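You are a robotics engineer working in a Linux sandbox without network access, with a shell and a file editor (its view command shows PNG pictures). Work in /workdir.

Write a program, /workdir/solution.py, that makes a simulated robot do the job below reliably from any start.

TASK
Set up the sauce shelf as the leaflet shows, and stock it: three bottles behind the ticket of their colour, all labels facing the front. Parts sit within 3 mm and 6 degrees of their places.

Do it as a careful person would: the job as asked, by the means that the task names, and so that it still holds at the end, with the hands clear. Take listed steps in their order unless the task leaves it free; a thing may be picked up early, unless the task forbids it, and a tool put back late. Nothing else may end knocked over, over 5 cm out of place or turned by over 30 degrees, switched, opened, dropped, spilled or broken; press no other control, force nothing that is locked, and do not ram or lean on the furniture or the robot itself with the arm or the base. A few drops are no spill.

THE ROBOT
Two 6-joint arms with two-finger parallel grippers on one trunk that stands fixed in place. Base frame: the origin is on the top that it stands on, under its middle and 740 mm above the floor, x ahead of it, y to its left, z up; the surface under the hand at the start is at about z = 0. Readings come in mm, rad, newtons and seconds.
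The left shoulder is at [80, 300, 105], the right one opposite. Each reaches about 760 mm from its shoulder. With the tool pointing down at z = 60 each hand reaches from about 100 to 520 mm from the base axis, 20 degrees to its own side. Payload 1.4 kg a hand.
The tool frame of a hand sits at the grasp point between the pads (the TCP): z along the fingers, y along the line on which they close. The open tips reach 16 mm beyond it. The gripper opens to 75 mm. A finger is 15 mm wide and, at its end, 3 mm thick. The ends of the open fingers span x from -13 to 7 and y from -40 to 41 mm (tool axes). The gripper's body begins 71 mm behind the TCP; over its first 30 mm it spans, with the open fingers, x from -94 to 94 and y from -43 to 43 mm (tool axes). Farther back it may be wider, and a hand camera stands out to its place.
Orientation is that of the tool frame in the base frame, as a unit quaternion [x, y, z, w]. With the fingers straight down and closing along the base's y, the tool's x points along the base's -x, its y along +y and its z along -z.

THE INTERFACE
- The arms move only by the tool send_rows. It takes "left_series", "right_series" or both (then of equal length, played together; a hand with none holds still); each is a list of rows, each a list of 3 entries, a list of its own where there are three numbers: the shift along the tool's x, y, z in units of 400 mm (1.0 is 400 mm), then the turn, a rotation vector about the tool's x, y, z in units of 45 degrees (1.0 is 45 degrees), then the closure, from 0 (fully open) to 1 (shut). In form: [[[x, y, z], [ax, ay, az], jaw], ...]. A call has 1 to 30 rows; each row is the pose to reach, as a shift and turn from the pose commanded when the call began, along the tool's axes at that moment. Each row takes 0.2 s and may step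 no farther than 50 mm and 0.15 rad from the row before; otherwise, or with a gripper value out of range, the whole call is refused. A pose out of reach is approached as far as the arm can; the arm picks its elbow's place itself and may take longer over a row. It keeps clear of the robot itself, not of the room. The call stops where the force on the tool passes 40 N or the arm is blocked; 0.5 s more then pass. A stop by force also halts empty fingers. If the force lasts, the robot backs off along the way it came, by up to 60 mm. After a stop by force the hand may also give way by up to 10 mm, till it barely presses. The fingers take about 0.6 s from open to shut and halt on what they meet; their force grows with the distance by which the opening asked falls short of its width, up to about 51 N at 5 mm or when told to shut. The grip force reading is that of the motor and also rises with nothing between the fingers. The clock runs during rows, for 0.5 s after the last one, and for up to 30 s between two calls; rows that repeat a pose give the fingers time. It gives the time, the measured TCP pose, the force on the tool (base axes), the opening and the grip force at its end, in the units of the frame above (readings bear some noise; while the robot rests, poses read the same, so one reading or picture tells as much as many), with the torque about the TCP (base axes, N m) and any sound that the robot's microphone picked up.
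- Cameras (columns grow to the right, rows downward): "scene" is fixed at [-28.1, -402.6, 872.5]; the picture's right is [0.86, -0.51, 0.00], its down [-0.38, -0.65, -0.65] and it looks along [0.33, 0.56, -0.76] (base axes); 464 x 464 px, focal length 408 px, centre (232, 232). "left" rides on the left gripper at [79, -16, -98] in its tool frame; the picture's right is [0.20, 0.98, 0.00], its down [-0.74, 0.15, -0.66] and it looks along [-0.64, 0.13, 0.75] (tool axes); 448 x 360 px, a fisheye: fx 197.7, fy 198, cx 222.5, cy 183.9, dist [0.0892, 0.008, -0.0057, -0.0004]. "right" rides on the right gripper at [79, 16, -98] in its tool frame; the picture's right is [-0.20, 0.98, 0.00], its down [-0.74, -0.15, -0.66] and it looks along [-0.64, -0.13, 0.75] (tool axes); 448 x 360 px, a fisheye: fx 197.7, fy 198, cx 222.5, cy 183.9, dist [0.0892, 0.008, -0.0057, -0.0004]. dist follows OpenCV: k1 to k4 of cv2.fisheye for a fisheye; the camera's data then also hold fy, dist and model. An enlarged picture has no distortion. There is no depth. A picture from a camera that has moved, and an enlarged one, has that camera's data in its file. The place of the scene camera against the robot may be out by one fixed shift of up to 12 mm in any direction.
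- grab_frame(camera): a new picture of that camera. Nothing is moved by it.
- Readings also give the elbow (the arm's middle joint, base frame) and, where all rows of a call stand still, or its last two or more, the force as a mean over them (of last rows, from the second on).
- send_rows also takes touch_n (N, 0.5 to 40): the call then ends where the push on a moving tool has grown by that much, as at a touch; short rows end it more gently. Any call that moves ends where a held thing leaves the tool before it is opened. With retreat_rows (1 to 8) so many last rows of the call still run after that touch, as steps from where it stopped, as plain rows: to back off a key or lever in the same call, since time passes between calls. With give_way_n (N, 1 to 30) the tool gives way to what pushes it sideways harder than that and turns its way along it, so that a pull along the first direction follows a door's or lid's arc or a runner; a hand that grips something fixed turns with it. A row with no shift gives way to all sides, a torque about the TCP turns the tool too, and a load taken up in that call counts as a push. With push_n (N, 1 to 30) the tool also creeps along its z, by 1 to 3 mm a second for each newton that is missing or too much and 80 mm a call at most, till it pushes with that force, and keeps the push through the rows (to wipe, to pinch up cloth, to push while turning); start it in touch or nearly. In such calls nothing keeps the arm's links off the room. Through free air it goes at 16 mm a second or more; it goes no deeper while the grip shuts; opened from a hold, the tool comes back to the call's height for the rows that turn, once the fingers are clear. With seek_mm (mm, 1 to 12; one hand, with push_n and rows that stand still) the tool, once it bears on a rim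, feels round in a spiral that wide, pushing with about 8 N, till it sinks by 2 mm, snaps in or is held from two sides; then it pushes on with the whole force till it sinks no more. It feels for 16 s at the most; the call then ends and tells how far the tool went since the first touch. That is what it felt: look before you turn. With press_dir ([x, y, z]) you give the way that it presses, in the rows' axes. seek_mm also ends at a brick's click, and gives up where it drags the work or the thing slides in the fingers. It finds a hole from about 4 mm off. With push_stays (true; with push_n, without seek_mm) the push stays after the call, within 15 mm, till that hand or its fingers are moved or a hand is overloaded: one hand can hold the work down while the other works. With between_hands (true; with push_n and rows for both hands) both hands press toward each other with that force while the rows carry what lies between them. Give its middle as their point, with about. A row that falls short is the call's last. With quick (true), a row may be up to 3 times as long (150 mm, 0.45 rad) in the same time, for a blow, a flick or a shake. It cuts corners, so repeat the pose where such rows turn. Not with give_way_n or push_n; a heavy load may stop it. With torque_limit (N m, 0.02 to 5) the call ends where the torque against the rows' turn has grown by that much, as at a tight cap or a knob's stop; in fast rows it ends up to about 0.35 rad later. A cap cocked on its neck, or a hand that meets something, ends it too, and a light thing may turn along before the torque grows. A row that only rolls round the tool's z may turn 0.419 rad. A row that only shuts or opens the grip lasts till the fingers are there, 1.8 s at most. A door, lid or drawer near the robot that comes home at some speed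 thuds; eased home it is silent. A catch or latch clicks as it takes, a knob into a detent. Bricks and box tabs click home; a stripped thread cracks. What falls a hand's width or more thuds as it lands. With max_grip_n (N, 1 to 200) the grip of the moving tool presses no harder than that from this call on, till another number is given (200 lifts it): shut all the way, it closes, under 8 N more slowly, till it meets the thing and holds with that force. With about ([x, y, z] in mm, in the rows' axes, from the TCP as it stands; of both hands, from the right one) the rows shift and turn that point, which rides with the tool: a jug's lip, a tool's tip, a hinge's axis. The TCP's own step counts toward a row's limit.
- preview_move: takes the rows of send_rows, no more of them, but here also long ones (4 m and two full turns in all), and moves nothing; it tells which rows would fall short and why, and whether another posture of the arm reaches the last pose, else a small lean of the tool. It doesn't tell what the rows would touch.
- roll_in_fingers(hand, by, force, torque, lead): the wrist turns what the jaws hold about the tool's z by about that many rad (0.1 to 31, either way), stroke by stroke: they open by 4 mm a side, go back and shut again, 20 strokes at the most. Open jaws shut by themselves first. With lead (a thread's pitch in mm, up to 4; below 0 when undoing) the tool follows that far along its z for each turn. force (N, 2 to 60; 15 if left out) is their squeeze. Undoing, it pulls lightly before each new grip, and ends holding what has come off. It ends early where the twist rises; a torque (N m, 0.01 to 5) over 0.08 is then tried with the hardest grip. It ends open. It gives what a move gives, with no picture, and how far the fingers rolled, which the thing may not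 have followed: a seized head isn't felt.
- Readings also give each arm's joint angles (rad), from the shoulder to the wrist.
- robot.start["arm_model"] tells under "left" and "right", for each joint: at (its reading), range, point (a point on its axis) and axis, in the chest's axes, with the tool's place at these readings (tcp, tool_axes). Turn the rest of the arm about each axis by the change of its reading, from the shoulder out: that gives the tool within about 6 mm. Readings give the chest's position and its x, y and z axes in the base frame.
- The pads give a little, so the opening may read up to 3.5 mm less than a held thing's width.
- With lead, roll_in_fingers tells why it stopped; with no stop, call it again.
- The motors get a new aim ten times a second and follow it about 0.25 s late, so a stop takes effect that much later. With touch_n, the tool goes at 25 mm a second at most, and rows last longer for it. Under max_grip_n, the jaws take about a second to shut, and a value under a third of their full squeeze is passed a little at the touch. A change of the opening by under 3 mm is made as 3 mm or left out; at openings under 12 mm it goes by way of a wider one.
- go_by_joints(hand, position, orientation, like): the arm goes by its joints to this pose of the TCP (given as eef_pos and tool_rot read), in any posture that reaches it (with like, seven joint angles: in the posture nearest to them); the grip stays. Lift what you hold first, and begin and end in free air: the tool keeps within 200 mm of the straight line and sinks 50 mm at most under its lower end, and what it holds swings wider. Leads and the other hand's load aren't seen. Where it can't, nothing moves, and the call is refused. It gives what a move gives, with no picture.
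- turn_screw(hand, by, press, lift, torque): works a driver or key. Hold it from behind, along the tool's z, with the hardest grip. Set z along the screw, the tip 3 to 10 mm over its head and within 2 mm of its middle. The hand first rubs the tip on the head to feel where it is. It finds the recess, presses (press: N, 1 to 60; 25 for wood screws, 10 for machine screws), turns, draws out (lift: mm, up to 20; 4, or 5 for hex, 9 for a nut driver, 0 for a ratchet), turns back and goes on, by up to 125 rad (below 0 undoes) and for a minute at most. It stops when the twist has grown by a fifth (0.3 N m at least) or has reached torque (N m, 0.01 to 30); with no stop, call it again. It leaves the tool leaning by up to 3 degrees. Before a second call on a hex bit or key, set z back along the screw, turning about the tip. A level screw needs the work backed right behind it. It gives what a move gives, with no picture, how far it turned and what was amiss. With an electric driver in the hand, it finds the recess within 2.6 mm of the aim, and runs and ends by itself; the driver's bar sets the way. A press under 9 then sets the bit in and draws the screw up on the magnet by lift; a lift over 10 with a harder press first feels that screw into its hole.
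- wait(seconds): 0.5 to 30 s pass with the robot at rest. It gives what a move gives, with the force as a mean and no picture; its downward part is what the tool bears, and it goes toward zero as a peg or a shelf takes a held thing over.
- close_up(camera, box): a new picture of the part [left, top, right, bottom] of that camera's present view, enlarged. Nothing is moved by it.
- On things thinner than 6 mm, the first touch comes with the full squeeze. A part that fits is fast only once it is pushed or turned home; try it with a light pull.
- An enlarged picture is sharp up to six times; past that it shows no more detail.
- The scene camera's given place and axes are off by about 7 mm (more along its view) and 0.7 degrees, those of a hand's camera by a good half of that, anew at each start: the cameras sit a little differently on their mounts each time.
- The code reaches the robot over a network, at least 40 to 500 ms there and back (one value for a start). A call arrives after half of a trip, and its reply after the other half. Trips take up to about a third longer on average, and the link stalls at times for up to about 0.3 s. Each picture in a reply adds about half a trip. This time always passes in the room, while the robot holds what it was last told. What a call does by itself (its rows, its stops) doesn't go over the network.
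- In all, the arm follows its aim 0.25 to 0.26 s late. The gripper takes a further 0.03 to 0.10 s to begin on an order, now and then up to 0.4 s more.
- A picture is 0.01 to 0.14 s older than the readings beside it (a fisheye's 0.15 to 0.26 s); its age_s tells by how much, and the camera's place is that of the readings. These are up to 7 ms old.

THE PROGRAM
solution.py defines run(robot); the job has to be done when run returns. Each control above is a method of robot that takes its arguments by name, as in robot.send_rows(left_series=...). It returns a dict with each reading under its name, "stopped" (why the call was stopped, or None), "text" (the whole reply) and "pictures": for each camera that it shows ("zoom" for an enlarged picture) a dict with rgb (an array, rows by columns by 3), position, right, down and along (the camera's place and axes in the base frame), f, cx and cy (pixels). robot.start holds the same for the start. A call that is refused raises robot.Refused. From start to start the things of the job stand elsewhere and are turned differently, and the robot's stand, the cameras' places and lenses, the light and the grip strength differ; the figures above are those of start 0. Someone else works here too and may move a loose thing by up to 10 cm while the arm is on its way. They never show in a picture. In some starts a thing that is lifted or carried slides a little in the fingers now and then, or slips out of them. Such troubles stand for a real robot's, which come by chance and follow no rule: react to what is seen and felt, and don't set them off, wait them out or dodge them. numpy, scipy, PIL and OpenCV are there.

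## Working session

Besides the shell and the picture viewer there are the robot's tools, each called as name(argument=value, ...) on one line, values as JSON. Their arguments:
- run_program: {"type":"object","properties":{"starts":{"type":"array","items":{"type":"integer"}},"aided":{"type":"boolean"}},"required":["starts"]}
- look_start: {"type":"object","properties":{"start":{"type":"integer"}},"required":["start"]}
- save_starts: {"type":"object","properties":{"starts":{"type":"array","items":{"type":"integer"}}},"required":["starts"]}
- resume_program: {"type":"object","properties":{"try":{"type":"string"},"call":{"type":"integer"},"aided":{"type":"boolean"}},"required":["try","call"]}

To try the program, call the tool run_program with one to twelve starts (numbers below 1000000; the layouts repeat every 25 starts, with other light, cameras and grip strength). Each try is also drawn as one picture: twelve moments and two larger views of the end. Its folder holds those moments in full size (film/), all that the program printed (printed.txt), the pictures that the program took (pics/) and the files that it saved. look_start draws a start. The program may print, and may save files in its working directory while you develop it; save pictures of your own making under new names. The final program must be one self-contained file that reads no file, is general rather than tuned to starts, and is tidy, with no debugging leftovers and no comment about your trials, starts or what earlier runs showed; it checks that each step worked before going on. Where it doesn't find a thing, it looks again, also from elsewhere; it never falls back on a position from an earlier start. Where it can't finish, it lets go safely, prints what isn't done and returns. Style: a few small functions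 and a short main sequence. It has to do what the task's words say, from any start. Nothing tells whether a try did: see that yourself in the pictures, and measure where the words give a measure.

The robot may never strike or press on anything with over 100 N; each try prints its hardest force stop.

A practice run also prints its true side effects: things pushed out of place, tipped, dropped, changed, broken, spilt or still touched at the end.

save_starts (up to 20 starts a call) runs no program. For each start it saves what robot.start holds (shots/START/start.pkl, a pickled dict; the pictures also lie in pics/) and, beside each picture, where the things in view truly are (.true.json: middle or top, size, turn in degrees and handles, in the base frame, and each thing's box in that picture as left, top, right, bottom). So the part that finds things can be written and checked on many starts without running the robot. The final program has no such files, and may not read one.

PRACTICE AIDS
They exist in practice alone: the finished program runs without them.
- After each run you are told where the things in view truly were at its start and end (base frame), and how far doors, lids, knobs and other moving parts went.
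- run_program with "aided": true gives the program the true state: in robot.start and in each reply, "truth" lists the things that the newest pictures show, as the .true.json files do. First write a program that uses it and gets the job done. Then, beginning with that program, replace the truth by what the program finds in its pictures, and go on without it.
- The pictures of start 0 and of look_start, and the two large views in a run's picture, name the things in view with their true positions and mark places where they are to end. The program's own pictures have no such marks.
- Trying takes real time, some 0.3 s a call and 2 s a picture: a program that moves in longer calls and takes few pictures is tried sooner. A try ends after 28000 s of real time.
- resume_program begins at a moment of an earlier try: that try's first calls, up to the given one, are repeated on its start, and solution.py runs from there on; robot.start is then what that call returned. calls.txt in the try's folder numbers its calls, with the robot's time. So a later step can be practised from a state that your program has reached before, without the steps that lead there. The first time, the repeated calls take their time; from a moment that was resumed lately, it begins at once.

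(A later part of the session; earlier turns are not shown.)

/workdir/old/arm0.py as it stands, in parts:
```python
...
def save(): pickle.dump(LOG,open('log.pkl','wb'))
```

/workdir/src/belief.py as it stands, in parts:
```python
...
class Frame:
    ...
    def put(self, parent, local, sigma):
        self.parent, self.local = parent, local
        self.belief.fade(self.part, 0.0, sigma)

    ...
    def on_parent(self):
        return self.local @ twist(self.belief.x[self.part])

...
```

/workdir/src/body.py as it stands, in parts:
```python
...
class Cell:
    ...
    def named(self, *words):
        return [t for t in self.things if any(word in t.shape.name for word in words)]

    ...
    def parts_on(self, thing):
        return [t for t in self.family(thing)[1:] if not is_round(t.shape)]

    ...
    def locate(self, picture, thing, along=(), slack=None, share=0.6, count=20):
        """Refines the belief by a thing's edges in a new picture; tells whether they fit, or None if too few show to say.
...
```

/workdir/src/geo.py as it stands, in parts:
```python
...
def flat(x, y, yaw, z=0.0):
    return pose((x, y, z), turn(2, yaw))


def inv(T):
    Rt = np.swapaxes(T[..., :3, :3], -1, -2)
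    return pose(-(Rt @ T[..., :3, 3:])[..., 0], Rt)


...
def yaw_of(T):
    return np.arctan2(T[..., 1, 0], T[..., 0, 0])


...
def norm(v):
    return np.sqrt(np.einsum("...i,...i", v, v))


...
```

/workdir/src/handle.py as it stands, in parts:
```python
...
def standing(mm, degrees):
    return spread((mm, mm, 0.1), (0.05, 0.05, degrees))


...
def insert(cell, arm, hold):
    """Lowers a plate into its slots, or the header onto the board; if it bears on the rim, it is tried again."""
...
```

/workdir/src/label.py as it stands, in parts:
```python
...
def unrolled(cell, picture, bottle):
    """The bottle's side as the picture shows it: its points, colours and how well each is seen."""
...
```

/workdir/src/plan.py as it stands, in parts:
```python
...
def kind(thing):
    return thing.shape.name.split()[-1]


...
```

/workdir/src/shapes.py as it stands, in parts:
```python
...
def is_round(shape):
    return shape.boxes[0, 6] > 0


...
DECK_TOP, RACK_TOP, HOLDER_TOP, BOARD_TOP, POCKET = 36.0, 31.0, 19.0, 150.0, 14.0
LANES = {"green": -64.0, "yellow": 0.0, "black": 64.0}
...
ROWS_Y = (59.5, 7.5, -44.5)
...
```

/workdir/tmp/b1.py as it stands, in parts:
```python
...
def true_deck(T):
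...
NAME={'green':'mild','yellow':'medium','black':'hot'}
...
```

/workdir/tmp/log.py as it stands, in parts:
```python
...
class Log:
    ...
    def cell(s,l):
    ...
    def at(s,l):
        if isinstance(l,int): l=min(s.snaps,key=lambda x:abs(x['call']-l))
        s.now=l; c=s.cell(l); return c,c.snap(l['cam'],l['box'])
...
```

```bash
cd /workdir; cat tmp/b1.py tmp/h1.py tmp/score.py; cat tmp/recorder.py | head -150
```

```text
"""per bottle placement: belief vs truth by stage.  b1.py RUNGLOB"""
import sys; sys.path.insert(0,'/workdir/tmp')
from log import *
from score import final
from scipy.optimize import least_squares
PL={'lane divider':[(x,7.5) for x in DIVIDER_X],'front fence':[(0,-73)],'back board':[(0,89)],'price ticket':[(x,-92.5) for x in(-64,0,64)],'shelf deck':[(0,0)]}
def true_deck(T):
    d=next(t for t in T if 'deck' in t['name']); x0=np.r_[d['centre'][:2],d['yaw']]
    def res(x):
        D=inv(flat(x[0],x[1],rad(x[2]))); o=[(x[2]-x0[2])/.29,*((x[:2]-x0[:2])/.29)]
        for t in T:
            if t['name'] in PL and 'deck' not in t['name']:
                p=at(D,t['centre'])[:2]; w=min(PL[t['name']],key=lambda w:norm(p-w))
                if norm(p-w)<3: o+=list((p-w)/.5)
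        return o
    x=least_squares(res,x0).x; return flat(x[0],x[1],rad(x[2]))
NAME={'green':'mild','yellow':'medium','black':'hot'}
def rows(G):
    T=final(G); D=inv(true_deck(T)); out=[]
    S=G.snaps
    def both(i,k):
        l=S[i]; c=G.cell(S[i+1]) if S[i+1]['call']==l['call']+1 else None
        return c
    cur=None
    for i,l in enumerate(S[:-1]):
        by=l['by']; st=l['state']; h=[a['held'] for a in st['arms'].values() if a['held'] is not None]
        if 'look_at_feet' in by and h and 'bottle' in st['things'][h[0]]['name']: cur=(i,h[0])
        if 'let_go' in by and 'glance' in by and cur:
            j,k=cur; cur=None
            # next state without motion of the bottle
            after=G.cell(next(m for m in G.L if 'state' in m and m['call']>=l['call'] and m is not l and G.L.index(m)>G.L.index(l)) if False else S[i+1]); before=G.cell(S[i-1]); t=after.things[k]
            if t.parent is not after.deck: continue
            nm=NAME[t.shape.name.split()[0]]; goal=np.array([LANES[t.shape.name.split()[0]],min((59.5,7.5,-44.5),key=lambda y:abs(y-t.on_parent[1,3]))])
            def tr(L):
                P=[at(D,u['centre']) for u in L or [] if u['name'].startswith(nm)]; P=[p for p in P if norm(p[:2]-goal)<15]
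                return P[0][:2]-goal if P else np.full(2,np.nan)
            end=G.end(); 
            out.append(np.r_[l['call'],goal,l['cam']=='left',before.things[k].on_parent[:2,3]-goal,t.on_parent[:2,3]-goal,tr(l['truth']),tr(T),end.things[k].on_parent[:2,3]-goal])
    return np.array(out)
if __name__=='__main__':
    A=[]
    for g in sys.argv[1:]:
        for r in sorted(glob.glob('/workdir/runs/'+g)):
            R=rows(Log(r)); A.append(np.c_[np.full(len(R),int(r.split('start')[-1])),R])
    A=np.vstack(A); np.save('/workdir/tmp/b1.npy',A); np.set_printoptions(precision=1,suppress=True,linewidth=200)
    def s(n,X): X=X[~np.isnan(X).any(1)]; print(n,len(X),'mean',X.mean(0).round(2).tolist(),'sd',X.std(0).round(2).tolist(),'>3:',(norm(X)>3).mean().round(2))
    for y in (59.5,7.5,-44.5):
        B=A[A[:,3]==y]; print('row',y)
        s(' released belief',B[:,5:7]); s(' seen belief',B[:,7:9]); s(' true',B[:,9:11]); s(' true end',B[:,11:13]); s(' true-released',B[:,9:11]-B[:,5:7]); s(' true-seen',B[:,9:11]-B[:,7:9]); s(' end-true',B[:,11:13]-B[:,9:11]); s(' trueend-review',B[:,11:13]-B[:,13:15])
"""belief vs truth of header on board over time: h1.py RUN a b"""
import sys; sys.path.insert(0,'/workdir/tmp')
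from log import *
np.set_printoptions(precision=1,suppress=True,linewidth=200)
G=Log(sys.argv[1]); a,b=map(int,sys.argv[2:4]); S=[l for l in G.L if 'state' in l]; last={}
for l,n in zip(S,S[1:]):
    if l['kind']!='snap': continue
    for t in l['truth'] or []: last[t['name']]=t
    if not a<=l['call']<=b: continue
    c=G.cell(n if n['call']<=l['call']+1 else l); D=inv(c.deck.T); h,bd=c.named('header')[0],c.named('board')[0]
    H,B,K=last['header sign'],last['back board'],last['shelf deck']; TD=inv(flat(*K['centre'][:2],rad(K['yaw'])))
    print(l['call'],l['cam'][0],l['by'][-2][:12],'after' if n['call']<=l['call']+1 else 'befor','bel',at(D,middle_of(h))-(0,89.2,197),f"{(np.degrees(yaw_of(D@h.T))+90)%180-90:.1f}",'true',at(TD,H['centre'])-(0,89.2,197),(H['yaw']-K['yaw']+90)%180-90,'| board bel',at(D,at(bd.T,(0,0,63)))-(0,89.2,99),'true',at(TD,B['centre'])-(0,89.2,99),'' if any(t is H for t in l['truth'] or []) else 'stale')
"""true final offsets: score.py RUNGLOB..."""
import sys; sys.path.insert(0,'/workdir/tmp')
from log import *
def final(G):
    last=[l for l in G.snaps if l['truth']]
    end=last[-1]['call']; T=list(last[-1]['truth'])
    moved=max([l['call'] for l in G.L if l['kind']=='snap' and any(a['held'] is not None for a in l['state']['arms'].values())])
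    for l in last[::-1]:
        if l['call']>moved+3:
            for t in l['truth']:
                if not any(u['name']==t['name'] and norm(np.subtract(u['centre'],t['centre']))<15 for u in T): T.append(t)
    return T
W={'lane divider':[(x,7.5,53,90,180) for x in DIVIDER_X],'front fence':[(0,-73,50,0,180)],'back board':[(0,88.7,99,0,180)],'header sign':[(0,88.7,197,0,360)],'price ticket':[(x,-92.3,47,0,360) for x in(-64,0,64)],
 **{n+' sauce bottle':[(x,y,95,0,360) for y in ROWS_Y] for n,x in(('mild',-64),('medium',0),('hot',64))}}
if __name__=='__main__':
  for g in sys.argv[1:]:
    for r in sorted(glob.glob('/workdir/runs/'+g)):
        G=Log(r); T=final(G); d=next(t for t in T if 'deck' in t['name']); D=inv(flat(*d['centre'][:2],rad(d['yaw']))); o=[]; n=0
        for t in T:
            if t['name'] in W:
                p=at(D,t['centre']); w=min(W[t['name']],key=lambda w:norm(p-w[:3])); e=p-w[:3]; a=(t['yaw']-d['yaw']-w[3]+w[4]/2)%w[4]-w[4]/2; n+=1
                if norm(e)>2.5 or abs(a)>3.5: o.append(f"{t['name'].split()[0]}{w[:2]}:{e.round(1).tolist()},{a:.0f}")
        print(r.split('/')[-1],n,' '.join(o))
# ---- development only
import pickle as _pk, time as _tm, sys as _sys, traceback as _tb
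_LOG = open("log.pkl", "wb")
_N = [0, 0.0]
_SAY = open("say.txt", "w")
def _state(cell):
    ix = {id(t): i for i, t in enumerate(cell.things)}
    fr = lambda f: dict(part=f.part, local=f.local, name=f.shape.name if f.shape else None, white=getattr(f, "white", None),
                        extra={k: v for k, v in vars(f).items() if k not in ("belief", "shape", "part", "parent", "local", "white", "home")},
                        home=f.home and (ix.get(id(f.home.parent)), f.home.local),
                        parent=None if f.parent is None else getattr(f.parent, "side", ix.get(id(f.parent))))
    return dict(x=cell.belief.x.copy(), P=cell.belief.P.copy(), things=[fr(t) for t in cell.things], cams={k: fr(c) for k, c in cell.cameras.items()},
                bounds=dict(cell.bounds), arms={s: dict(read=a.read, gap=a.gap, grasp=a.grasp and tuple(a.grasp), command=a.command, opening=a.opening, held=ix.get(id(a.held))) for s, a in cell.arms.items()})
def _dump(**k):
    _pk.dump(dict(k, call=_N[0], clock=_N[1]), _LOG); _LOG.flush()
def say(*a):
    a = [str(x).replace("np.float64", "").replace("array", "") for x in a]
    print(f"[{_N[0]} {_N[1]:.0f}s c{_tm.process_time():.0f}]", *a, flush=True, file=_SAY)
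def mark(cell):
    _dump(kind="mark", state=_state(cell)); say("MARK")
class _Rec:
    def __init__(s, robot):
        s.r, s.start, s.Refused, s.last = robot, robot.start, robot.Refused, None
        _dump(kind="start", reply=dict(robot.start))
    def __getattr__(s, name):
        def call(**k):
            _N[0] += 1
            r = getattr(s.r, name)(**k); _N[1] = r.get("clock", _N[1]); s.last = r
            _dump(kind="call", name=name, args=k, reply={a: b for a, b in r.items() if a != "pictures"})
            if r.get("stopped") or "out of reach" in r["text"]: say("STOP", r.get("stopped"), [l for l in r["text"].split("\n") if "reach" in l])
            if "sound" in r["text"] or "heard" in r["text"]: say("SOUND", [l for l in r["text"].split("\n") if "sound" in l or "heard" in l])
            return r
        return call
_init, _snap, _locate, _match = Cell.__init__, Cell.snap, Cell.locate, Cell.match
def _i(s, robot): _init(s, _Rec(robot)); _CELL.append(s)
_CELL = []
def _s(s, name, box=None):
    p = _snap(s, name, box); r = s.robot.last
    _dump(kind="snap", cam=name, box=box, data=r["pictures"][name if box is None else "zoom"], truth=r.get("truth"), state=_state(s), by=[f.name for f in _tb.extract_stack()[-5:-1]])
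    return p
def _m(s, *a, **k): m = _match(s, *a, **k); s.last = getattr(s, "last", []) + [(m.count, round(m.share, 2))]; return m
def _l(s, picture, thing, *a, **k):
    s.last = []; before = inv(picture.camera.T) @ thing.T; ok = _locate(s, picture, thing, *a, **k); e = untwist(inv(before) @ inv(picture.camera.T) @ thing.T)
    say("   locate", thing.shape.name, "ok" if ok else "NO", s.last, e[:3].round(1), np.degrees(e[3:]).round(1)); return ok
Cell.__init__, Cell.snap, Cell.locate, Cell.match = _i, _s, _l, _m
np.set_printoptions(precision=2, suppress=True, linewidth=200)
def _after(name, f, before=None):
    g = globals().get(name)
    def w(*a, **k):
        if before: before(*a, **k)
        r = g(*a, **k); f(r, *a, **k); return r
    globals()[name] = w
def _hold(h): return (h.arm.side[0], round(h.ease, 2), h.grasp.tool[:3, 3].round(), round(np.degrees(np.arctan2(-h.grasp.tool[2, 0], -h.grasp.tool[2, 2]))), round(h.grasp.width), h.way[0, 1:3, 3].round())
def _deg(x): return (x * [1, 1, 1, 57.3, 57.3, 57.3]).round(1)
_H = [None]
_after("choose", lambda r, *a: say("PLAN", r[0].shape.name, [_hold(h) for leg in r[1] for h in leg]), lambda cell, *a: mark(cell))
_after("insert", lambda *a: None, lambda cell, arm, hold: _H.__setitem__(0, hold))
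_after("swoop", lambda r, cell, arm, *a: say("swoop", feet_off(arm.held, _H[0].place)[[0, -1]].round(1).tolist(), (r * 1000).round()))
_after("lower", lambda r, cell, arm, hold, a, b: say("lower", b, feet_off(arm.held, hold.place)[[0, -1]].round(1).tolist()))
_after("look_at_feet", lambda r, cell, hold, *eyes: say("feet", len(eyes), feet_off(hold.arm.held, hold.place)[[0, -1]].round(1).tolist()))
_after("sinks_in", lambda r, cell, arm, hold, d: say("sinks", r, feet_off(arm.held, hold.place)[[0, -1]].round(1).tolist()))
_after("check", lambda r, cell, t: say("CHECK", t.shape.name, _deg(untwist(inv(t.local) @ t.on_parent))))
_after("settle", lambda r, cell, arm, T, *a, **k: arm.held and say("settled", _deg(untwist(inv(T @ arm.held.on_parent) @ arm.held.T))))
_after("leans", lambda r, cell, board, header: say("LEANS", r, at(inv(cell.deck.T), middle_of(header)).round(1)))
_after("stand", lambda r, cell, arm, hold: say("stood", feet_off(arm.held, hold.place).round(1).tolist()), lambda cell, arm, hold: _H.__setitem__(0, hold))
_after("pick_up", lambda r, cell, thing, hold: say("HELD gap", hold.arm.gap, _deg(untwist(thing.local @ hold.grasp.tool))))
_after("let_go", lambda r, cell, hold: say("SITS", _H[1].shape.name, _deg(untwist(inv(hold.place.local) @ _H[1].on_parent))), lambda cell, hold: _H.__setitem__(slice(1, 2), [hold.arm.held]))
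_after("recover", lambda *a: None, lambda cell, trouble: (say("SETBACK", trouble), cell.snap("scene")))
_after("review", lambda r, cell: [say("REVIEW", t.shape.name, _deg(untwist(t.on_parent))) for t in cell.family(cell.deck)[1:]], mark)
def _wrap(run):
    def go(robot):
        try: run(robot)
        except Exception as e: say('CRASH', _tb.format_exc())
        else: say("FINISHED")
        finally:
            if _CELL:
                _CELL[0].snap("scene"); _dump(kind="end", state=_state(_CELL[0]))
                for t in _CELL[0].things: say("END", t.shape.name, t.T[:3, 3].round(1), round(np.degrees(yaw_of(t.T)), 1))
    return go
if "run" in globals(): run = _wrap(run)
_after("straighten", lambda r, cell, n: say("STRAIGHT", at(inv(cell.deck.T), middle_of(cell.named("header")[0])).round(1)), lambda cell, n: mark(cell))
_after("turn_rack", lambda r, cell, b: say("RACK", cell.rack.T[:2, 3].round(1), np.degrees(yaw_of(cell.rack.T)).round(1)), lambda cell, b: say("RACK was", cell.rack.T[:2, 3].round(1), np.degrees(yaw_of(cell.rack.T)).round(1)))
_after("bottoms_out", lambda r, cell, arm, hold: say("BORNE", r))
def _off(b): p = b.on_parent; return np.r_[p[0, 3] - LANES[b.shape.name.split()[0]], p[1, 3] - min(ROWS_Y, key=lambda y: abs(y - p[1, 3])), np.degrees(yaw_of(p))].round(1)
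def _tag(b): return b.shape.name[0] + str(int(np.argmin([abs(y - b.on_parent[1, 3]) for y in ROWS_Y])))
_after("aim", lambda *a, **k: None, lambda cell, arm, hold, **k: _H.__setitem__(0, hold))
_after("gauge", lambda r, cell, bs: (say("GAUGE", *[f"{_tag(b)}{_off(b)}" for b in bs]), _dump(kind="gauge", state=_state(cell))), lambda cell, bs: mark(cell))
_after("shift", lambda *a: None, lambda cell, b, place: (say("SHIFT", _tag(b), _off(b)), _dump(kind="shift", tag=_tag(b), off=_off(b))))
_after("easy_hold", lambda r, *a: say("EASY", _hold(r)))
def _traced(name):
    g = globals()[name]
    def w(*a, **k):
        try: return g(*a, **k)
        except Setback: raise
        except Exception: say("CRASH", _tb.format_exc()); raise
    globals()[name] = w
for _n in ("survey", "set_up", "review", "straighten"): _traced(_n)
```

```bash
cd /workdir; cat tmp/log.py; cat tmp/c3.py; cat tmp/say.sh; ls runs | tail -20
```

```text
import pickle,sys,json,time,glob,os
sys.path[:0]=['/workdir/tmp','/workdir/src']
from dev import overlay,truth,xyy,true_frames,Image,mont
import importlib
for _m in 'survey plan handle job'.split():
    if os.path.exists(f'/workdir/src/{_m}.py'): globals().update({k:v for k,v in vars(importlib.import_module(_m)).items() if not k.startswith('__')})
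SHAPES={s.name:s for s in [DECK,RACK,HOLDER,DIVIDER,FENCE,BOARD,HEADER,ANY_TICKET,*TICKETS.values(),*BOTTLES.values()]}
SHAPES['ticket holder']=HOLDER
class Log:
    def __init__(s,run):
        run=run if '/' in run else glob.glob(f'/workdir/runs/{run}')[0]; s.run=run; s.L=[]; s.number=int(run.split('start')[-1].split('_')[0])
        with open(run+'/log.pkl','rb') as f:
            try:
                while True: s.L.append(pickle.load(f))
            except (EOFError,pickle.UnpicklingError): pass
        s.start=s.L[0]['reply']; s.snaps=[l for l in s.L if l['kind']=='snap']; s.calls={l['call']:l for l in s.L if l['kind']=='call'}
    def grab_frame(s,camera,**k): return {'pictures':{camera:s.now['data'],'zoom':s.now['data']}}
    close_up=grab_frame
    def cell(s,l):
        c=Cell(s); S=l['state']; c.belief.x,c.belief.P=S['x'].copy(),S['P'].copy(); c.bounds=dict(S['bounds'])
        for d in S['things']:
            f=Frame(Belief(),None,d['local'],np.zeros(6)); f.belief,f.shape,f.part,f.local=c.belief,SHAPES[d['name']],d['part'],d['local']; vars(f).update(d['extra']); c.things.append(f)
        for f,d in zip(c.things,S['things']): f.parent=None if d['parent'] is None else c.arms[d['parent']] if isinstance(d['parent'],str) else c.things[d['parent']]
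        for k,d in S['cams'].items(): c.cameras[k].white=d['white']; c.cameras[k].local=d['local']; vars(c.cameras[k]).update(d['extra'])
        for k,d in S['arms'].items(): a=c.arms[k]; vars(a).update(d); a.held=None if d['held'] is None else c.things[d['held']]
        for a in c.arms.values(): a.grasp=a.grasp and Grasp(*a.grasp)
        for f,d in zip(c.things,S['things']): f.home=d.get('home') and Place(None if d['home'][0] is None else c.things[d['home'][0]],d['home'][1])
        for n,sh in(('deck',DECK),('rack',RACK),('holder',HOLDER)): setattr(c,n,next((t for t in c.things if t.shape is sh),None))
        return c
    def at(s,l):
        if isinstance(l,int): l=min(s.snaps,key=lambda x:abs(x['call']-l))
        s.now=l; c=s.cell(l); return c,c.snap(l['cam'],l['box'])
    def end(s): return s.cell([l for l in s.L if 'state' in l][-1])
def show(run,calls,out='/workdir/tmp/a.png',cols=4,size=448,lines=True):
    G=Log(run); ims=[]
    for l in G.snaps:
        if calls[0]<=l['call']<=calls[1] if isinstance(calls,tuple) else l['call'] in calls:
            c,p=G.at(l); ims.append((l['call'],overlay(c,p,k=max(1,size//440),mask=False) if lines else p.rgb))
    mont(ims[:cols*4],out,cols=cols,size=size)
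if __name__=='__main__':
    a=sys.argv[2]; calls=tuple(map(int,a.split('-'))) if '-' in a else list(map(int,a.split(',')))
    show(sys.argv[1],calls,cols=int(sys.argv[3]) if len(sys.argv)>3 else 4,size=int(sys.argv[4]) if len(sys.argv)>4 else 448,lines=len(sys.argv)<=5)
import numpy as np,warnings; warnings.simplefilter('ignore')
A=np.load('c2.npy'); T=A[:,0]
def rep(n,E):
    d=np.hypot(*E[:,:2].T); print(f'{n:10s}',(~np.isnan(E)).sum(0),'mean',np.nanmean(E,0).round(2),'sd',np.nanstd(E,0).round(2),'>2:',(d>2).sum(),'max',np.nanmax(d).round(1),'yaw>4',(abs(E[:,2])>4).sum())
for y in (59.5,7.5,-44.5):
    m=abs(T[:,1]-y)<15; print('row',y)
    rep('place',T[m]-np.c_[np.round(T[m,0]/64)*64,0*T[m,0]+y,0*T[m,0]]); rep('old',(T-A[:,1])[m])
    for v in range(3): rep(f'view{v}',(T-A[:,2+v])[m])
    rep('median',(T-np.nanmedian(A[:,2:],1))[m]); rep('median+old',(T-np.nanmedian(A[:,1:],1))[m])
#!/bin/bash
# say.sh RUN a b [grep]
awk -F'[][ ]' -v a=$2 -v b=$3 '$2>=a && $2<=b' /workdir/runs/$1/say.txt | sed 's/\[  */[/g; s/  */ /g; s/ c[0-9]*\]/]/; s/(\([-0-9.]*\))/\1/g; s/-0\. /0 /g; s/\. / /g; s/\.,/,/g; s/\.\]/]/g; s/, /,/g' | grep -E "${4:-.}" | cut -c1-190
028_start141
028_start142
028_start147
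028_start156
028_start158
028_start173
029_start127
030_start130
031_start200
031_start202
031_start203
031_start205
031_start208
031_start209
031_start213
031_start215
031_start217
031_start219
031_start222
031_start223
```

```bash
cd /workdir; cat > tmp/g1.py <<'EOF'
"""gauge results vs truth: g1.py RUNGLOB [v]"""
import sys; sys.path.insert(0,'/workdir/tmp')
from log import *
from b1 import true_deck,NAME
from score import final
np.set_printoptions(precision=1,suppress=True,linewidth=200)
def truth_near(G,i):
    """truth of all things during the gauge that ends at record i"""
    T=[]
    for l in G.L[i::-1]:
        if l['kind']=='mark': break
        if l['kind']=='snap':
            for t in l['truth'] or []:
                if not any(u['name']==t['name'] and norm(np.subtract(u['centre'],t['centre']))<15 for u in T): T.append(t)
    return T
if __name__=='__main__':
  A=[]
  for r in sorted(glob.glob('/workdir/runs/'+sys.argv[1])):
    G=Log(r); n=0
    for i,l in enumerate(G.L):
        if l['kind']=='shift' and len(sys.argv)>2: print('      shift',l['tag'],l['off'])
        if l['kind']!='gauge': continue
        T=truth_near(G,i); TD=true_deck(T); D=inv(TD); c=G.cell(l); o=[]
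        for b in c.named('bottle'):
            if b.parent is not c.deck: continue
            col=b.shape.name.split()[0]; row=int(np.argmin([abs(y-b.on_parent[1,3]) for y in ROWS_Y])); goal=np.array([LANES[col],ROWS_Y[row]])
            bel=np.r_[b.on_parent[:2,3]-goal,np.degrees(yaw_of(b.on_parent))]
            u=[u for u in T if u['name'].startswith(NAME[col]) and norm(at(D,u['centre'])[:2]-goal)<15]
            tr=np.r_[at(D,u[0]['centre'])[:2]-goal,(u[0]['yaw']-np.degrees(yaw_of(TD))+180)%360-180] if u else np.full(3,np.nan)
            A.append(np.r_[G.number,n,row,'gyb'.index(col[0]),bel,tr,b.shifts]); o.append(f"{col[0]}{row} {bel}"+(f"/{tr}" if u else ''))
        if len(sys.argv)>2: print(G.number,l['call'],' '.join(o).replace('[ ','[').replace('  ',' ').replace('  ',' ').replace('[ ','['))
        n+=1
  A=np.array(A); np.save('/workdir/tmp/g1.npy',A)
  for row in range(3):
    B=A[(A[:,2]==row)&~np.isnan(A[:,7])]; E=B[:,7:10]-B[:,4:7]; print('row',row,len(B),'true-bel mean',E.mean(0).round(2).tolist(),'sd',E.std(0).round(2).tolist(),'max',abs(E).max(0))
EOF
python tmp/g1.py '031_start2*' ; python tmp/g1.py '031_start213' v;  python tmp/g1.py '031_start222' v; for r in runs/031*; do echo $r $(grep -c SHIFT $r/say.txt) $(grep -c GAUGE $r/say.txt); done
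```

```text
row 0 157 true-bel mean [0.07, 0.66, -0.46] sd [0.47, 0.55, 1.85] max [2.  2.3 4.4]
row 1 114 true-bel mean [-0.04, 0.58, -1.2] sd [0.4, 0.42, 2.73] max [ 1.6  1.5 10.4]
row 2 56 true-bel mean [-0.04, 0.55, -0.86] sd [0.39, 0.48, 1.82] max [1.  2.5 7.5]
213 511 g0 [-0.1 -2. 0.9]/[0.4 -0.7 0.2] y0 [0.3 -1.1 1.5]/[1. -0.4 -0.8] b0 [-1.5 -0.8 -0.3]/[-0.3 0.1 2.2]
      shift g0 [-0.1 -2.   0.9]
213 535 g0 [-0.3 0.5 -1.1]/[-0.3 1.4 -0.8] y0 [0.3 -1. 1.5]/[1. -0.4 -0.8] b0 [-1.6 -0.5 2. ]/[-0.3 0.1 2.2]
213 636 g0 [-0.1 0.6 -1.1]/[-0.3 1.4 -0.8] g1 [0.8 -1. 0.4]/[0.4 -0.2 1.2] y1 [0.2 2. 1. ]/[0.3 2.2 6.2] y0 [1.9 1.1 1.5]/[1.3 1.6 2.2] b0 [-0.9 -0.8 2. ] b1 [1.1 -1.1 0.4]
      shift y1 [0.2 2.  1. ]
213 660 g0 [-0.7 0.6 -1.1]/[-0.3 1.4 -0.8] g1 [0.3 -0.8 1.6]/[0.4 -0.2 1.2] y1 [-0.6 -0.3 0.5]/[0.1 0.3 5.2] y0 [1.2 1. 1.5]/[1.3 1.6 2.2] b0 [-1.4 -0.8 2. ] b1 [0.3 -1.2 1.9]
213 764 g0 [-1.3 1.6 -1.1]/[-1.2 2.6 -3.8] g1 [-5.4 3.7 1.6]/[-6.1 3.8 -8.8] g2 [4.4 4.3 5.7]/[4.1 4.9 6.2] y1 [-1.5 4.4 0.5]/[-1.4 4.5 3.2] y2 [-3.7 4.8 0.7]/[-3. 7.3 -2.8] y0 [1.8 2.1 1.5]/[1.4 2.6 2.2] b2 [0. -0.2 0.4] b0 [-0.6 -0.1 2. ] b1 [1. 1.3 1.9]
      shift y2 [-3.7  4.8  0.7]
      shift g2 [4.4 4.3 5.7]
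      shift y1 [-1.5  4.4  0.5]
      shift g1 [-5.4  3.7  1.6]
      shift y0 [1.8 2.1 1.5]
213 840 g0 [-1.5 1.1 -1.1]/[-1.2 2.6 -3.8] g1 [0.4 0. -1.1]/[0.4 -0.2 -10.8] g2 [0.5 -0.4 -0.4]/[0.5 0.4 0.2] y1 [-1.9 -0.3 -1.6]/[-1.9 0.5 2.2] y2 [-0.4 1.8 -3.5]/[-0.7 1.9 -3.8] y0 [0.9 -1. 1.5]/[1.9 -1.5 1.2] b2 [-0.5 -0.7 0.3] b0 [-1.1 0.1 2. ] b1 [0.6 0.8 1.9]
row 0 14 true-bel mean [0.36, 0.73, -0.34] sd [0.54, 0.44, 1.51] max [1.3 1.4 2.6]
row 1 8 true-bel mean [0.01, 0.38, -0.37] sd [0.39, 0.36, 5.86] max [ 0.7  0.8 10.4]
row 2 4 true-bel mean [0.03, 0.99, -0.6] sd [0.37, 0.88, 1.69] max [0.6 2.5 3.5]
222 612 g0 [1.8 -1.4 -0.2]/[1.4 -0.6 -3.4] y0 [0.1 -1.3 0.2]/[-0.2 -0.5 -1.4] b0 [0.6 -0.4 -0.3]
      shift g0 [ 1.8 -1.4 -0.2]
222 641 g0 [-1. -0. -0.3]/[-1.4 0.8 -2.4] y0 [-0.2 -1.1 0.2]/[-0.2 -0.5 -1.4] b0 [0.7 0.8 -0.3]
222 762 g1 [-2.1 2.3 2.5]/[-2. 2.5 -4.4] g0 [-1.5 0.4 -0.3]/[-1.4 0.8 -3.4] y0 [0. -1.1 0.2]/[-0.2 -0.5 -1.4] y1 [-0.2 -0.3 4.2]/[-0.9 0.3 0.6] b1 [-1.7 1.2 -0.3] b0 [0.8 0.2 -0.3]
      shift b1 [-1.7  1.2 -0.3]
      shift y1 [-0.2 -0.3  4.2]
      shift g1 [-2.1  2.3  2.5]
222 822 g1 [-0.2 0.2 -1.3]/[-0.3 0.3 -7.4] g0 [-1.4 0.1 -0.3]/[-1.4 0.8 -3.4] y0 [-0. -0.8 0.2]/[-0.1 0.5 -1.4] y1 [-1.5 1.3 0.4]/[-1.6 2.4 -3.4] b1 [-1.5 -0.8 -0.6] b0 [0.6 0.5 -0.3]
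      shift y1 [-1.5  1.3  0.4]
222 855 g1 [0. 0.3 -1.3]/[-0.3 0.3 -7.4] g0 [-1.1 0.7 -0.3]/[-1.4 0.8 -3.4] y0 [0.3 -0.3 0.2]/[-0.1 0.5 -1.4] y1 [0.6 0.4 0.2]/[0.2 1.1 -3.4] b1 [-0.9 -0.2 -0.6] b0 [0.8 0.8 -0.3]
222 981 g1 [-0.2 1.1 -1.3]/[-0.2 1.3 -7.4] g2 [-2.2 1.1 -0.1]/[-3. 1.3 -1.4] g0 [-1.8 0.8 -0.3]/[-1.4 0.8 -3.4] y0 [-0.6 0.4 0.2]/[-0.1 0.5 -1.4] y1 [0.4 0.6 0.2]/[0.2 1.1 -3.4] y2 [-3.1 2.4 1.1]/[-3.5 2.2 -0.4] b2 [-5.2 3.3 2.7] b1 [-1.6 1.4 -0.6] b0 [-0. 1.4 -0.3]
      shift b2 [-5.2  3.3  2.7]
      shift y2 [-3.1  2.4  1.1]
      shift g2 [-2.2  1.1 -0.1]
222 1030 g1 [-0.2 0.9 -1.3]/[-0.2 1.3 -7.4] g2 [-0. -0.5 -0.5]/[-0.1 -0. -0.4] g0 [-1.2 1.9 -0.3]/[-1.4 0.8 -3.4] y0 [0.2 0.8 0.2]/[-0.1 0.5 -1.4] y1 [0.5 0.7 0.2]/[0.2 1.1 -3.4] y2 [-1.3 0.4 0.7]/[-1.6 1. -1.4] b2 [-0.4 -1.5 0.2] b1 [-0.8 0.6 -0.6] b0 [3.3 0.6 -0.3]
      shift b0 [ 3.3  0.6 -0.3]
222 1060 g1 [-1. 0.4 -1.3]/[-0.2 1.3 -7.4] g2 [-0.2 -0.7 -0.5]/[-0.1 -0. -0.4] g0 [-2.8 1. -0.3]/[-1.4 0.8 -3.4] y0 [-0.7 0.4 0.2]/[-0.1 0.5 -1.4] y1 [0.2 0.7 0.2]/[0.2 1.1 -3.4] y2 [-1.5 0.3 0.7]/[-1.6 1. -1.4] b2 [-0.6 -0.7 0.2] b1 [-1.6 -0.1 -0.6] b0 [-1.2 0.8 -0.1]
      shift g0 [-2.8  1.  -0.3]
222 1091 g1 [-0.1 0.2 -1.3]/[-0.2 1.3 -7.4] g2 [-0.5 -0.8 -0.5]/[-0.1 -0. -0.4] g0 [1.4 0. 0.1]/[1.6 0.4 -2.4] y0 [-2. -0.2 0.2]/[-0.1 0.5 -1.4] y1 [-0.3 0.2 0.2]/[0.2 1.1 -3.4] y2 [-2.1 0.2 0.7]/[-1.6 1. -1.4] b2 [-2.5 -1.6 0.2] b1 [-2.5 -0.3 -0.6] b0 [-2.7 -0.2 -0.1]
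      shift b2 [-2.5 -1.6  0.2]
      shift y2 [-2.1  0.2  0.7]
      shift b1 [-2.5 -0.3 -0.6]
      shift b0 [-2.7 -0.2 -0.1]
222 1219 g1 [-0.3 0.4 -1.3]/[-0.2 1.3 -7.4] g2 [-0.1 -0.8 -0.5]/[-0.1 -0. -0.4] g0 [0.9 0.1 0.1]/[1.6 0.4 -2.4] y0 [-0.3 -0.1 0.2]/[-0.1 0.5 -1.4] y1 [0.3 0.2 0.2]/[0.2 1.1 -3.4] y2 [-2.1 0.2 -0.1]/[-1.6 1. -2.4] b2 [0.3 2.3 -0.4] b1 [2.3 -8. -0.8] b0 [-1.2 1.5 -0.1]
      shift b2 [ 0.3  2.3 -0.4]
      shift y2 [-2.1  0.2 -0.1]
      shift b1 [ 2.3 -8.  -0.8]
222 1268 g1 [-0. 0. -1.3]/[-0.2 1.3 -7.4] g2 [-0. -0.9 -0.5]/[-0.1 -0. -0.4] g0 [1.3 -0.3 0.1]/[1.6 0.4 -2.4] y0 [0.4 -0.2 0.2]/[-0.1 0.5 -1.4] y1 [0.6 -0. 0.2]/[0.2 1.1 -3.4] y2 [-0.2 -0.5 0.5]/[-0.6 0.9 -1.4] b2 [0.9 -0.2 0.2] b1 [2.7 2.9 -0. ] b0 [-1.5 -0.1 -0.1]
      shift b1 [ 2.7  2.9 -0. ]
222 1298 g1 [-0.1 0.1 -1.3]/[-0.2 1.3 -7.4] g2 [0. -0.6 -0.5]/[-0.1 -0. -0.4] g0 [1.2 -0.1 0.1]/[1.6 0.4 -2.4] y0 [-0.3 -0.1 0.2]/[-0.1 0.5 -1.4] y1 [0.4 0.6 0.2]/[0.2 1.1 -3.4] y2 [-0.6 0.2 0.5]/[-0.6 0.9 -1.4] b2 [0.2 0.6 0.2] b1 [0.4 0.3 0.4] b0 [-2.3 0.8 -0.1]
      shift b0 [-2.9  0.7 -0.2]
222 1344 g1 [-0.5 1.2 -1.3]/[-0.2 1.3 -7.4] g2 [-0.3 -0.1 -0.5]/[-0.1 -0. -0.4] g0 [1.4 0.4 -1.1]/[1.6 0.4 -2.4] y0 [0.1 0.4 0.2]/[-0.1 0.5 -1.4] y1 [0.3 1. 0.2]/[0.2 1.1 -3.4] y2 [-0.5 0.3 0.5]/[-0.6 0.9 -1.4] b2 [0.4 0.3 0.2] b1 [0.4 0.6 0.4] b0 [1.7 1. 0.5]
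row 0 26 true-bel mean [0.14, 0.38, -2.16] sd [0.54, 0.47, 0.68] max [2.  1.3 3.2]
row 1 22 true-bel mean [-0.04, 0.64, -4.9] sd [0.32, 0.39, 1.3] max [0.8 1.3 6.9]
row 2 16 true-bel mean [-0.03, 0.62, -1.01] sd [0.32, 0.34, 1.03] max [0.7 1.4 2.3]
runs/031_start200 7 7
runs/031_start202 4 6
runs/031_start203 4 6
runs/031_start205 11 7
runs/031_start208 5 6
runs/031_start209 11 9
runs/031_start213 7 6
runs/031_start215 0 0
runs/031_start217 12 9
runs/031_start219 0 0
runs/031_start222 19 13
runs/031_start223 14 8
```

```bash
cd /workdir; cat > tmp/g2.py <<'EOF'
"""cache unrolled labels of gauge views: g2.py part"""
import sys; sys.path.insert(0,'/workdir/tmp')
from g1 import *
out=[]
runs=sorted(glob.glob('/workdir/runs/031_start2*'))[int(sys.argv[1])::2]
for r in runs:
    G=Log(r); n=0
    I=[i for i,l in enumerate(G.L) if l['kind']=='gauge']
    for i in I:
        l=G.L[i]; T=truth_near(G,i); TD=true_deck(T); D=inv(TD); end=G.cell(l); n+=1
        views=[]
        for m in G.L[i::-1]:
            if m['kind']=='mark': break
            if m['kind']=='snap' and m['by'][-2]=='zoom' or m['kind']=='snap' and m['by'][-1]=='zoom': views.append(m)
        for v,m in enumerate(views[::-1]):
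            c,p=G.at(m); low=[t for t in c.parts_on(c.deck) if kind(t) not in('board','header')]
            if not c.locate(p,c.deck,low): continue
            B=[(b,e) for b,e in zip(c.things,end.things) if is_round(b.shape) and e.parent is end.deck]
            for b,e in B: b.put(c.deck,e.on_parent,standing(.6,1))
            for b,e in B:
                col=b.shape.name.split()[0]; row=int(np.argmin([abs(y-b.on_parent[1,3]) for y in ROWS_Y])); goal=np.array([LANES[col],ROWS_Y[row]])
                u=[u for u in T if u['name'].startswith(NAME[col]) and norm(at(D,u['centre'])[:2]-goal)<15]
                tr=np.r_[at(D,u[0]['centre'])[:2]-goal,(u[0]['yaw']-np.degrees(yaw_of(TD))+180)%360-180] if u else np.full(3,np.nan)
                b.put(c.deck,flat(*e.on_parent[:2,3],0,DECK_TOP),standing(2.5,.1)); ok=c.locate(p,b,count=14)
                pts,colours,w=unrolled(c,p,b); eye=at(inv(b.T),p.T[:3,3]); seen=np.r_[b.on_parent[:2,3]-goal]
                keep=cv2.dilate(np.uint8(w>0),np.ones((9,9)))>0
                out.append(dict(run=G.number,n=n,call=m['call'],cam=m['cam'],v=v,col=col,row=row,nb=len(B),true=tr,ok=ok,seen=seen,bel=np.r_[e.on_parent[:2,3]-goal,np.degrees(yaw_of(e.on_parent))],eye=eye,keep=np.packbits(keep),colours=colours[keep].astype(np.float16),w=w[keep].astype(np.float16)))
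                b.put(c.deck,e.on_parent,standing(.6,1))
    print(r,len(out),flush=True)
pickle.dump(out,open(f'/workdir/tmp/g2_{sys.argv[1]}.pkl','wb'))
EOF
export OMP_NUM_THREADS=1; (python tmp/g2.py 0 > tmp/g2_0.txt 2>&1 &) ; (python tmp/g2.py 1 > tmp/g2_1.txt 2>&1 &); sed -n 1,159p src/shapes.py | grep -n -i -A12 "header\|POCKET" | head -70; grep -n "def easy_hold" -A22 src/plan.py; grep -n "def ways_" -A30 src/plan.py | head -70
```

```text
123:DECK_TOP, RACK_TOP, HOLDER_TOP, BOARD_TOP, POCKET = 36.0, 31.0, 19.0, 150.0, 14.0
124-LANES = {"green": -64.0, "yellow": 0.0, "black": 64.0}
125-HUES = {"green": GREEN, "yellow": YELLOW, "black": DARK}
126-DIVIDER_X, DIVIDER_Y, BOARD_Y, FENCE_Y, TICKET_Y = (-96.0, -32.0, 32.0, 96.0), 7.5, 89.2, -73.2, -92.5
127-ROWS_Y = (59.5, 7.5, -44.5)
128:IN_RACK = {"divider": (-112.0, -78.0, -44.0, -10.0), "fence": 24.5, "header": 65.5, "board": 109.5}
129-IN_HOLDER = (-78.0, 0.0, 78.0)
130-
131-DECK_SLOTS = ([(x, DIVIDER_Y + y, 4, 15) for x in DIVIDER_X for y in (-50, 50)]
132-              + [(x, y, *size) for x in (-64, 64) for y, size in ((BOARD_Y, (33, 6)), (FENCE_Y, (17, 4)))]
133-              + [(x, TICKET_Y, 25, 4) for x in LANES.values()])
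134-DECK = slotted("deck", 110, -102.5, 102.5, DECK_TOP, DECK_SLOTS,
135-               spots(WHITE, 1, (-103, -50, 0, 50, 103), (-82, -20, 30, 96), [DECK_TOP])
136-               + spots(WHITE, -0.4, (-124, 124), (-80, -30, 30, 80), [DECK_TOP])
137-               + spots(WHITE, -0.4, (-90, -30, 30, 90), (-116, 116), [DECK_TOP])
138-               + [[x, y, DECK_TOP, HOLE, 0.06] for x, y, _, _ in DECK_SLOTS])
139-RACK = slotted("rack", 109.3, -126, 125, RACK_TOP,
140-               [(x, y, 15, 4) for x in (-50, 50) for y in IN_RACK["divider"]]
--
142:               + [(0, IN_RACK["header"], 205, 13)],
143-               spots(WOOD, 1, (-102, 102), (-118, -80, -40, 0, 88, 118), [RACK_TOP])
144-               + spots(WOOD, 0.3, (-50, 0, 50), [-120], [RACK_TOP])
145-               + spots(WOOD, -0.5, (-135, 135), (-110, -50, 10, 70), [16])
146-               + spots(WOOD, -0.3, (-80, 0, 80), [-150], [16]))
147-HOLDER = slotted("holder", 105.5, -16, 16, HOLDER_TOP, [(x, 0, 25, 4) for x in IN_HOLDER],
148-                 spots(WOOD, 1, (-100, -45, -33, 33, 45, 100), (-9, 0, 9), [HOLDER_TOP])
149-                 + spots(BENCH, 0.6, (-100, -39, 39, 100), (-40, 40), [10])
150-                 + spots(BENCH, 0.3, (-120, 120), [0], [10]))
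151-DIVIDER = plate("divider", 76, 3, 46, (-50, 50), 7, 12, spots(DARK, 0.2, (-65, -30, 0, 30, 65), [0], (15, 35)), corner=10)
152-FENCE = plate("fence", 100, 3, 40, (-64, 64), 8, 12, spots(RED, 0.2, (-90, -45, 0, 45, 90), [0], [38]), rail=5)
153-BOARD = wedged(plate("board", 97, 5, BOARD_TOP - 4, (-64, 64), 16, 24, spots(BENCH, -0.3, (-85, 0, 85), [0], (60, 135))), 4, 1)
154:HEADER = plate("header", 102, 12, 50, [], 0, 0, spots(RED, 0.5, (-92, -45, 0, 45, 92), [0], [48]))
155-TICKETS = {name: ticket(name, colour) for name, colour in HUES.items()}
156-ANY_TICKET = plate("ticket", 24, 3, 34, [0], 12, 12, spots(WOOD, -0.3, (-15, 0, 15), [0], [28]) + spots(BENCH, -0.3, (-15, 0, 15), [0], [28]), corner=3)
157-BOTTLES = {name: bottle(name, colour) for name, colour in HUES.items()}
158-LEAFLET = leaflet()
159:WEIGHTS = {"divider": 0.3, "fence": 0.3, "board": 1.2, "header": 0.8, **{b.name: 2.5 for b in BOTTLES.values()}}
158:def easy_hold(cell, thing, way, luck):
159-    """A hold in which a thing can be moved a little way from where it is. Luck varies the choice."""
160-    holds = [hold for arm in cell.arms.values()
161-             for hold in holds_at(cell, thing, place_of(thing), arm, GRASPS[thing.shape.name], False, ways=[(1.0, way)])]
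162-    hold = max(holds, key=lambda hold: hold.ease * cell.rng.uniform(1 - luck, 1))
163-    if not hold.ease:
164-        raise Setback(f"the {thing.shape.name} is out of reach")
165-    return hold
166-
167-
168-@contextlib.contextmanager
169-def supposed_at(thing, T):
170-    """Lets a thing on the bench count as standing elsewhere for a while."""
171-    thing.local, before = T @ inv(thing.T) @ thing.local, thing.local
172-    yield
173-    thing.local = before
174-
175-
176-def joints_at(hold, step):
177-    return hold.arm.ik(pose_of(hold.place) @ hold.way[step] @ hold.grasp.tool)[0]
178-
179-
180-def worth(legs):
97:def ways_to(cell, thing, place):
98-    """The ways into or out of a place that the thing fits through, each with its merit."""
99-    depth, parent = depth_at(thing, place), place.parent.shape.name if place.parent else None
100-    aside = {"board": 14, "fence": -10, "ticket": -5, "header": -16}.get(kind(thing), 0) * np.sign(place.local[0, 0])
101-    if is_round(thing.shape) and parent:
102-        ways = [(merit - abs(tilt) / 60, [(-ahead - 15, 66, tilt), (-ahead, 55, tilt * (ahead > 20)),
103-                                          (-ahead, 10, tilt * ahead / 200), (-min(ahead, 4), 9, 0)])
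104-                for merit, ahead in ((1.0, 24), (0.93, 48), (0.85, 95), (0.6, -1)) for tilt in (0, -12, 12)
105-                if place.local[1, 3] - ahead > ROWS_Y[-1] - 6]
106-    elif is_round(thing.shape):
107-        ways = [(1.0, [(0, 140, 0), (0, 14, 0)]), (0.9, [(0, 24, 0), (0, 14, 0)])]
108-    elif parent is None:
109-        return [(1.0, np.array([np.eye(4)] * 2))]
110-    else:
111-        ways = [(merit, [(aside * (parent != "rack"), depth + up, 0), (0, depth + min(up - 1, 14), 0)])
112-                for merit, up in ((1.0, 50), (0.96, 24), (0.88, 9))]
113-        # Tabs that are nearly out of their slots have room to lean.
114-        ways += [(0.9 - abs(tilt) / 25, [(0, depth + 11, 1.5 * tilt), (0, depth + 3, tilt), (0, depth - 7, 0.4 * tilt), (0, depth - 14, 0.1 * tilt)])
115-                 for tilt in (-7, -3.5, -2, 2, 3.5, 7) if thing.shape is BOARD and (parent == "rack" or tilt * place.local[0, 0] < 3)]
116-    ways = [(merit, way_of(thing, [*steps, (0, 0, 0)])) for merit, steps in ways]
117-    least, checked = -3.5 if is_round(thing.shape) else 0.5, 2 if thing.shape is BOARD else -1
118-    return [(merit, way) for merit, way in ways if load_room(cell, thing, pose_of(place) @ way[:checked]).min() > least]
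119-
120-
121-def reach_ease(arm, tools, exact=True):
122-    """How well the arm gets to tool poses; for exact work it should not be nearly straight."""
123-    Q, margin = arm.ik(tools)
124-    return np.minimum(ramp(margin, -0.02, 0.14), ramp(Q[..., 2], 0.5, 1.25).clip(0.12)) if exact else ramp(margin, -0.02, 0.06)
125-
126-
127-def holds_at(cell, thing, place, arm, grasps, letting_go, other_at=None, ways=None):
```

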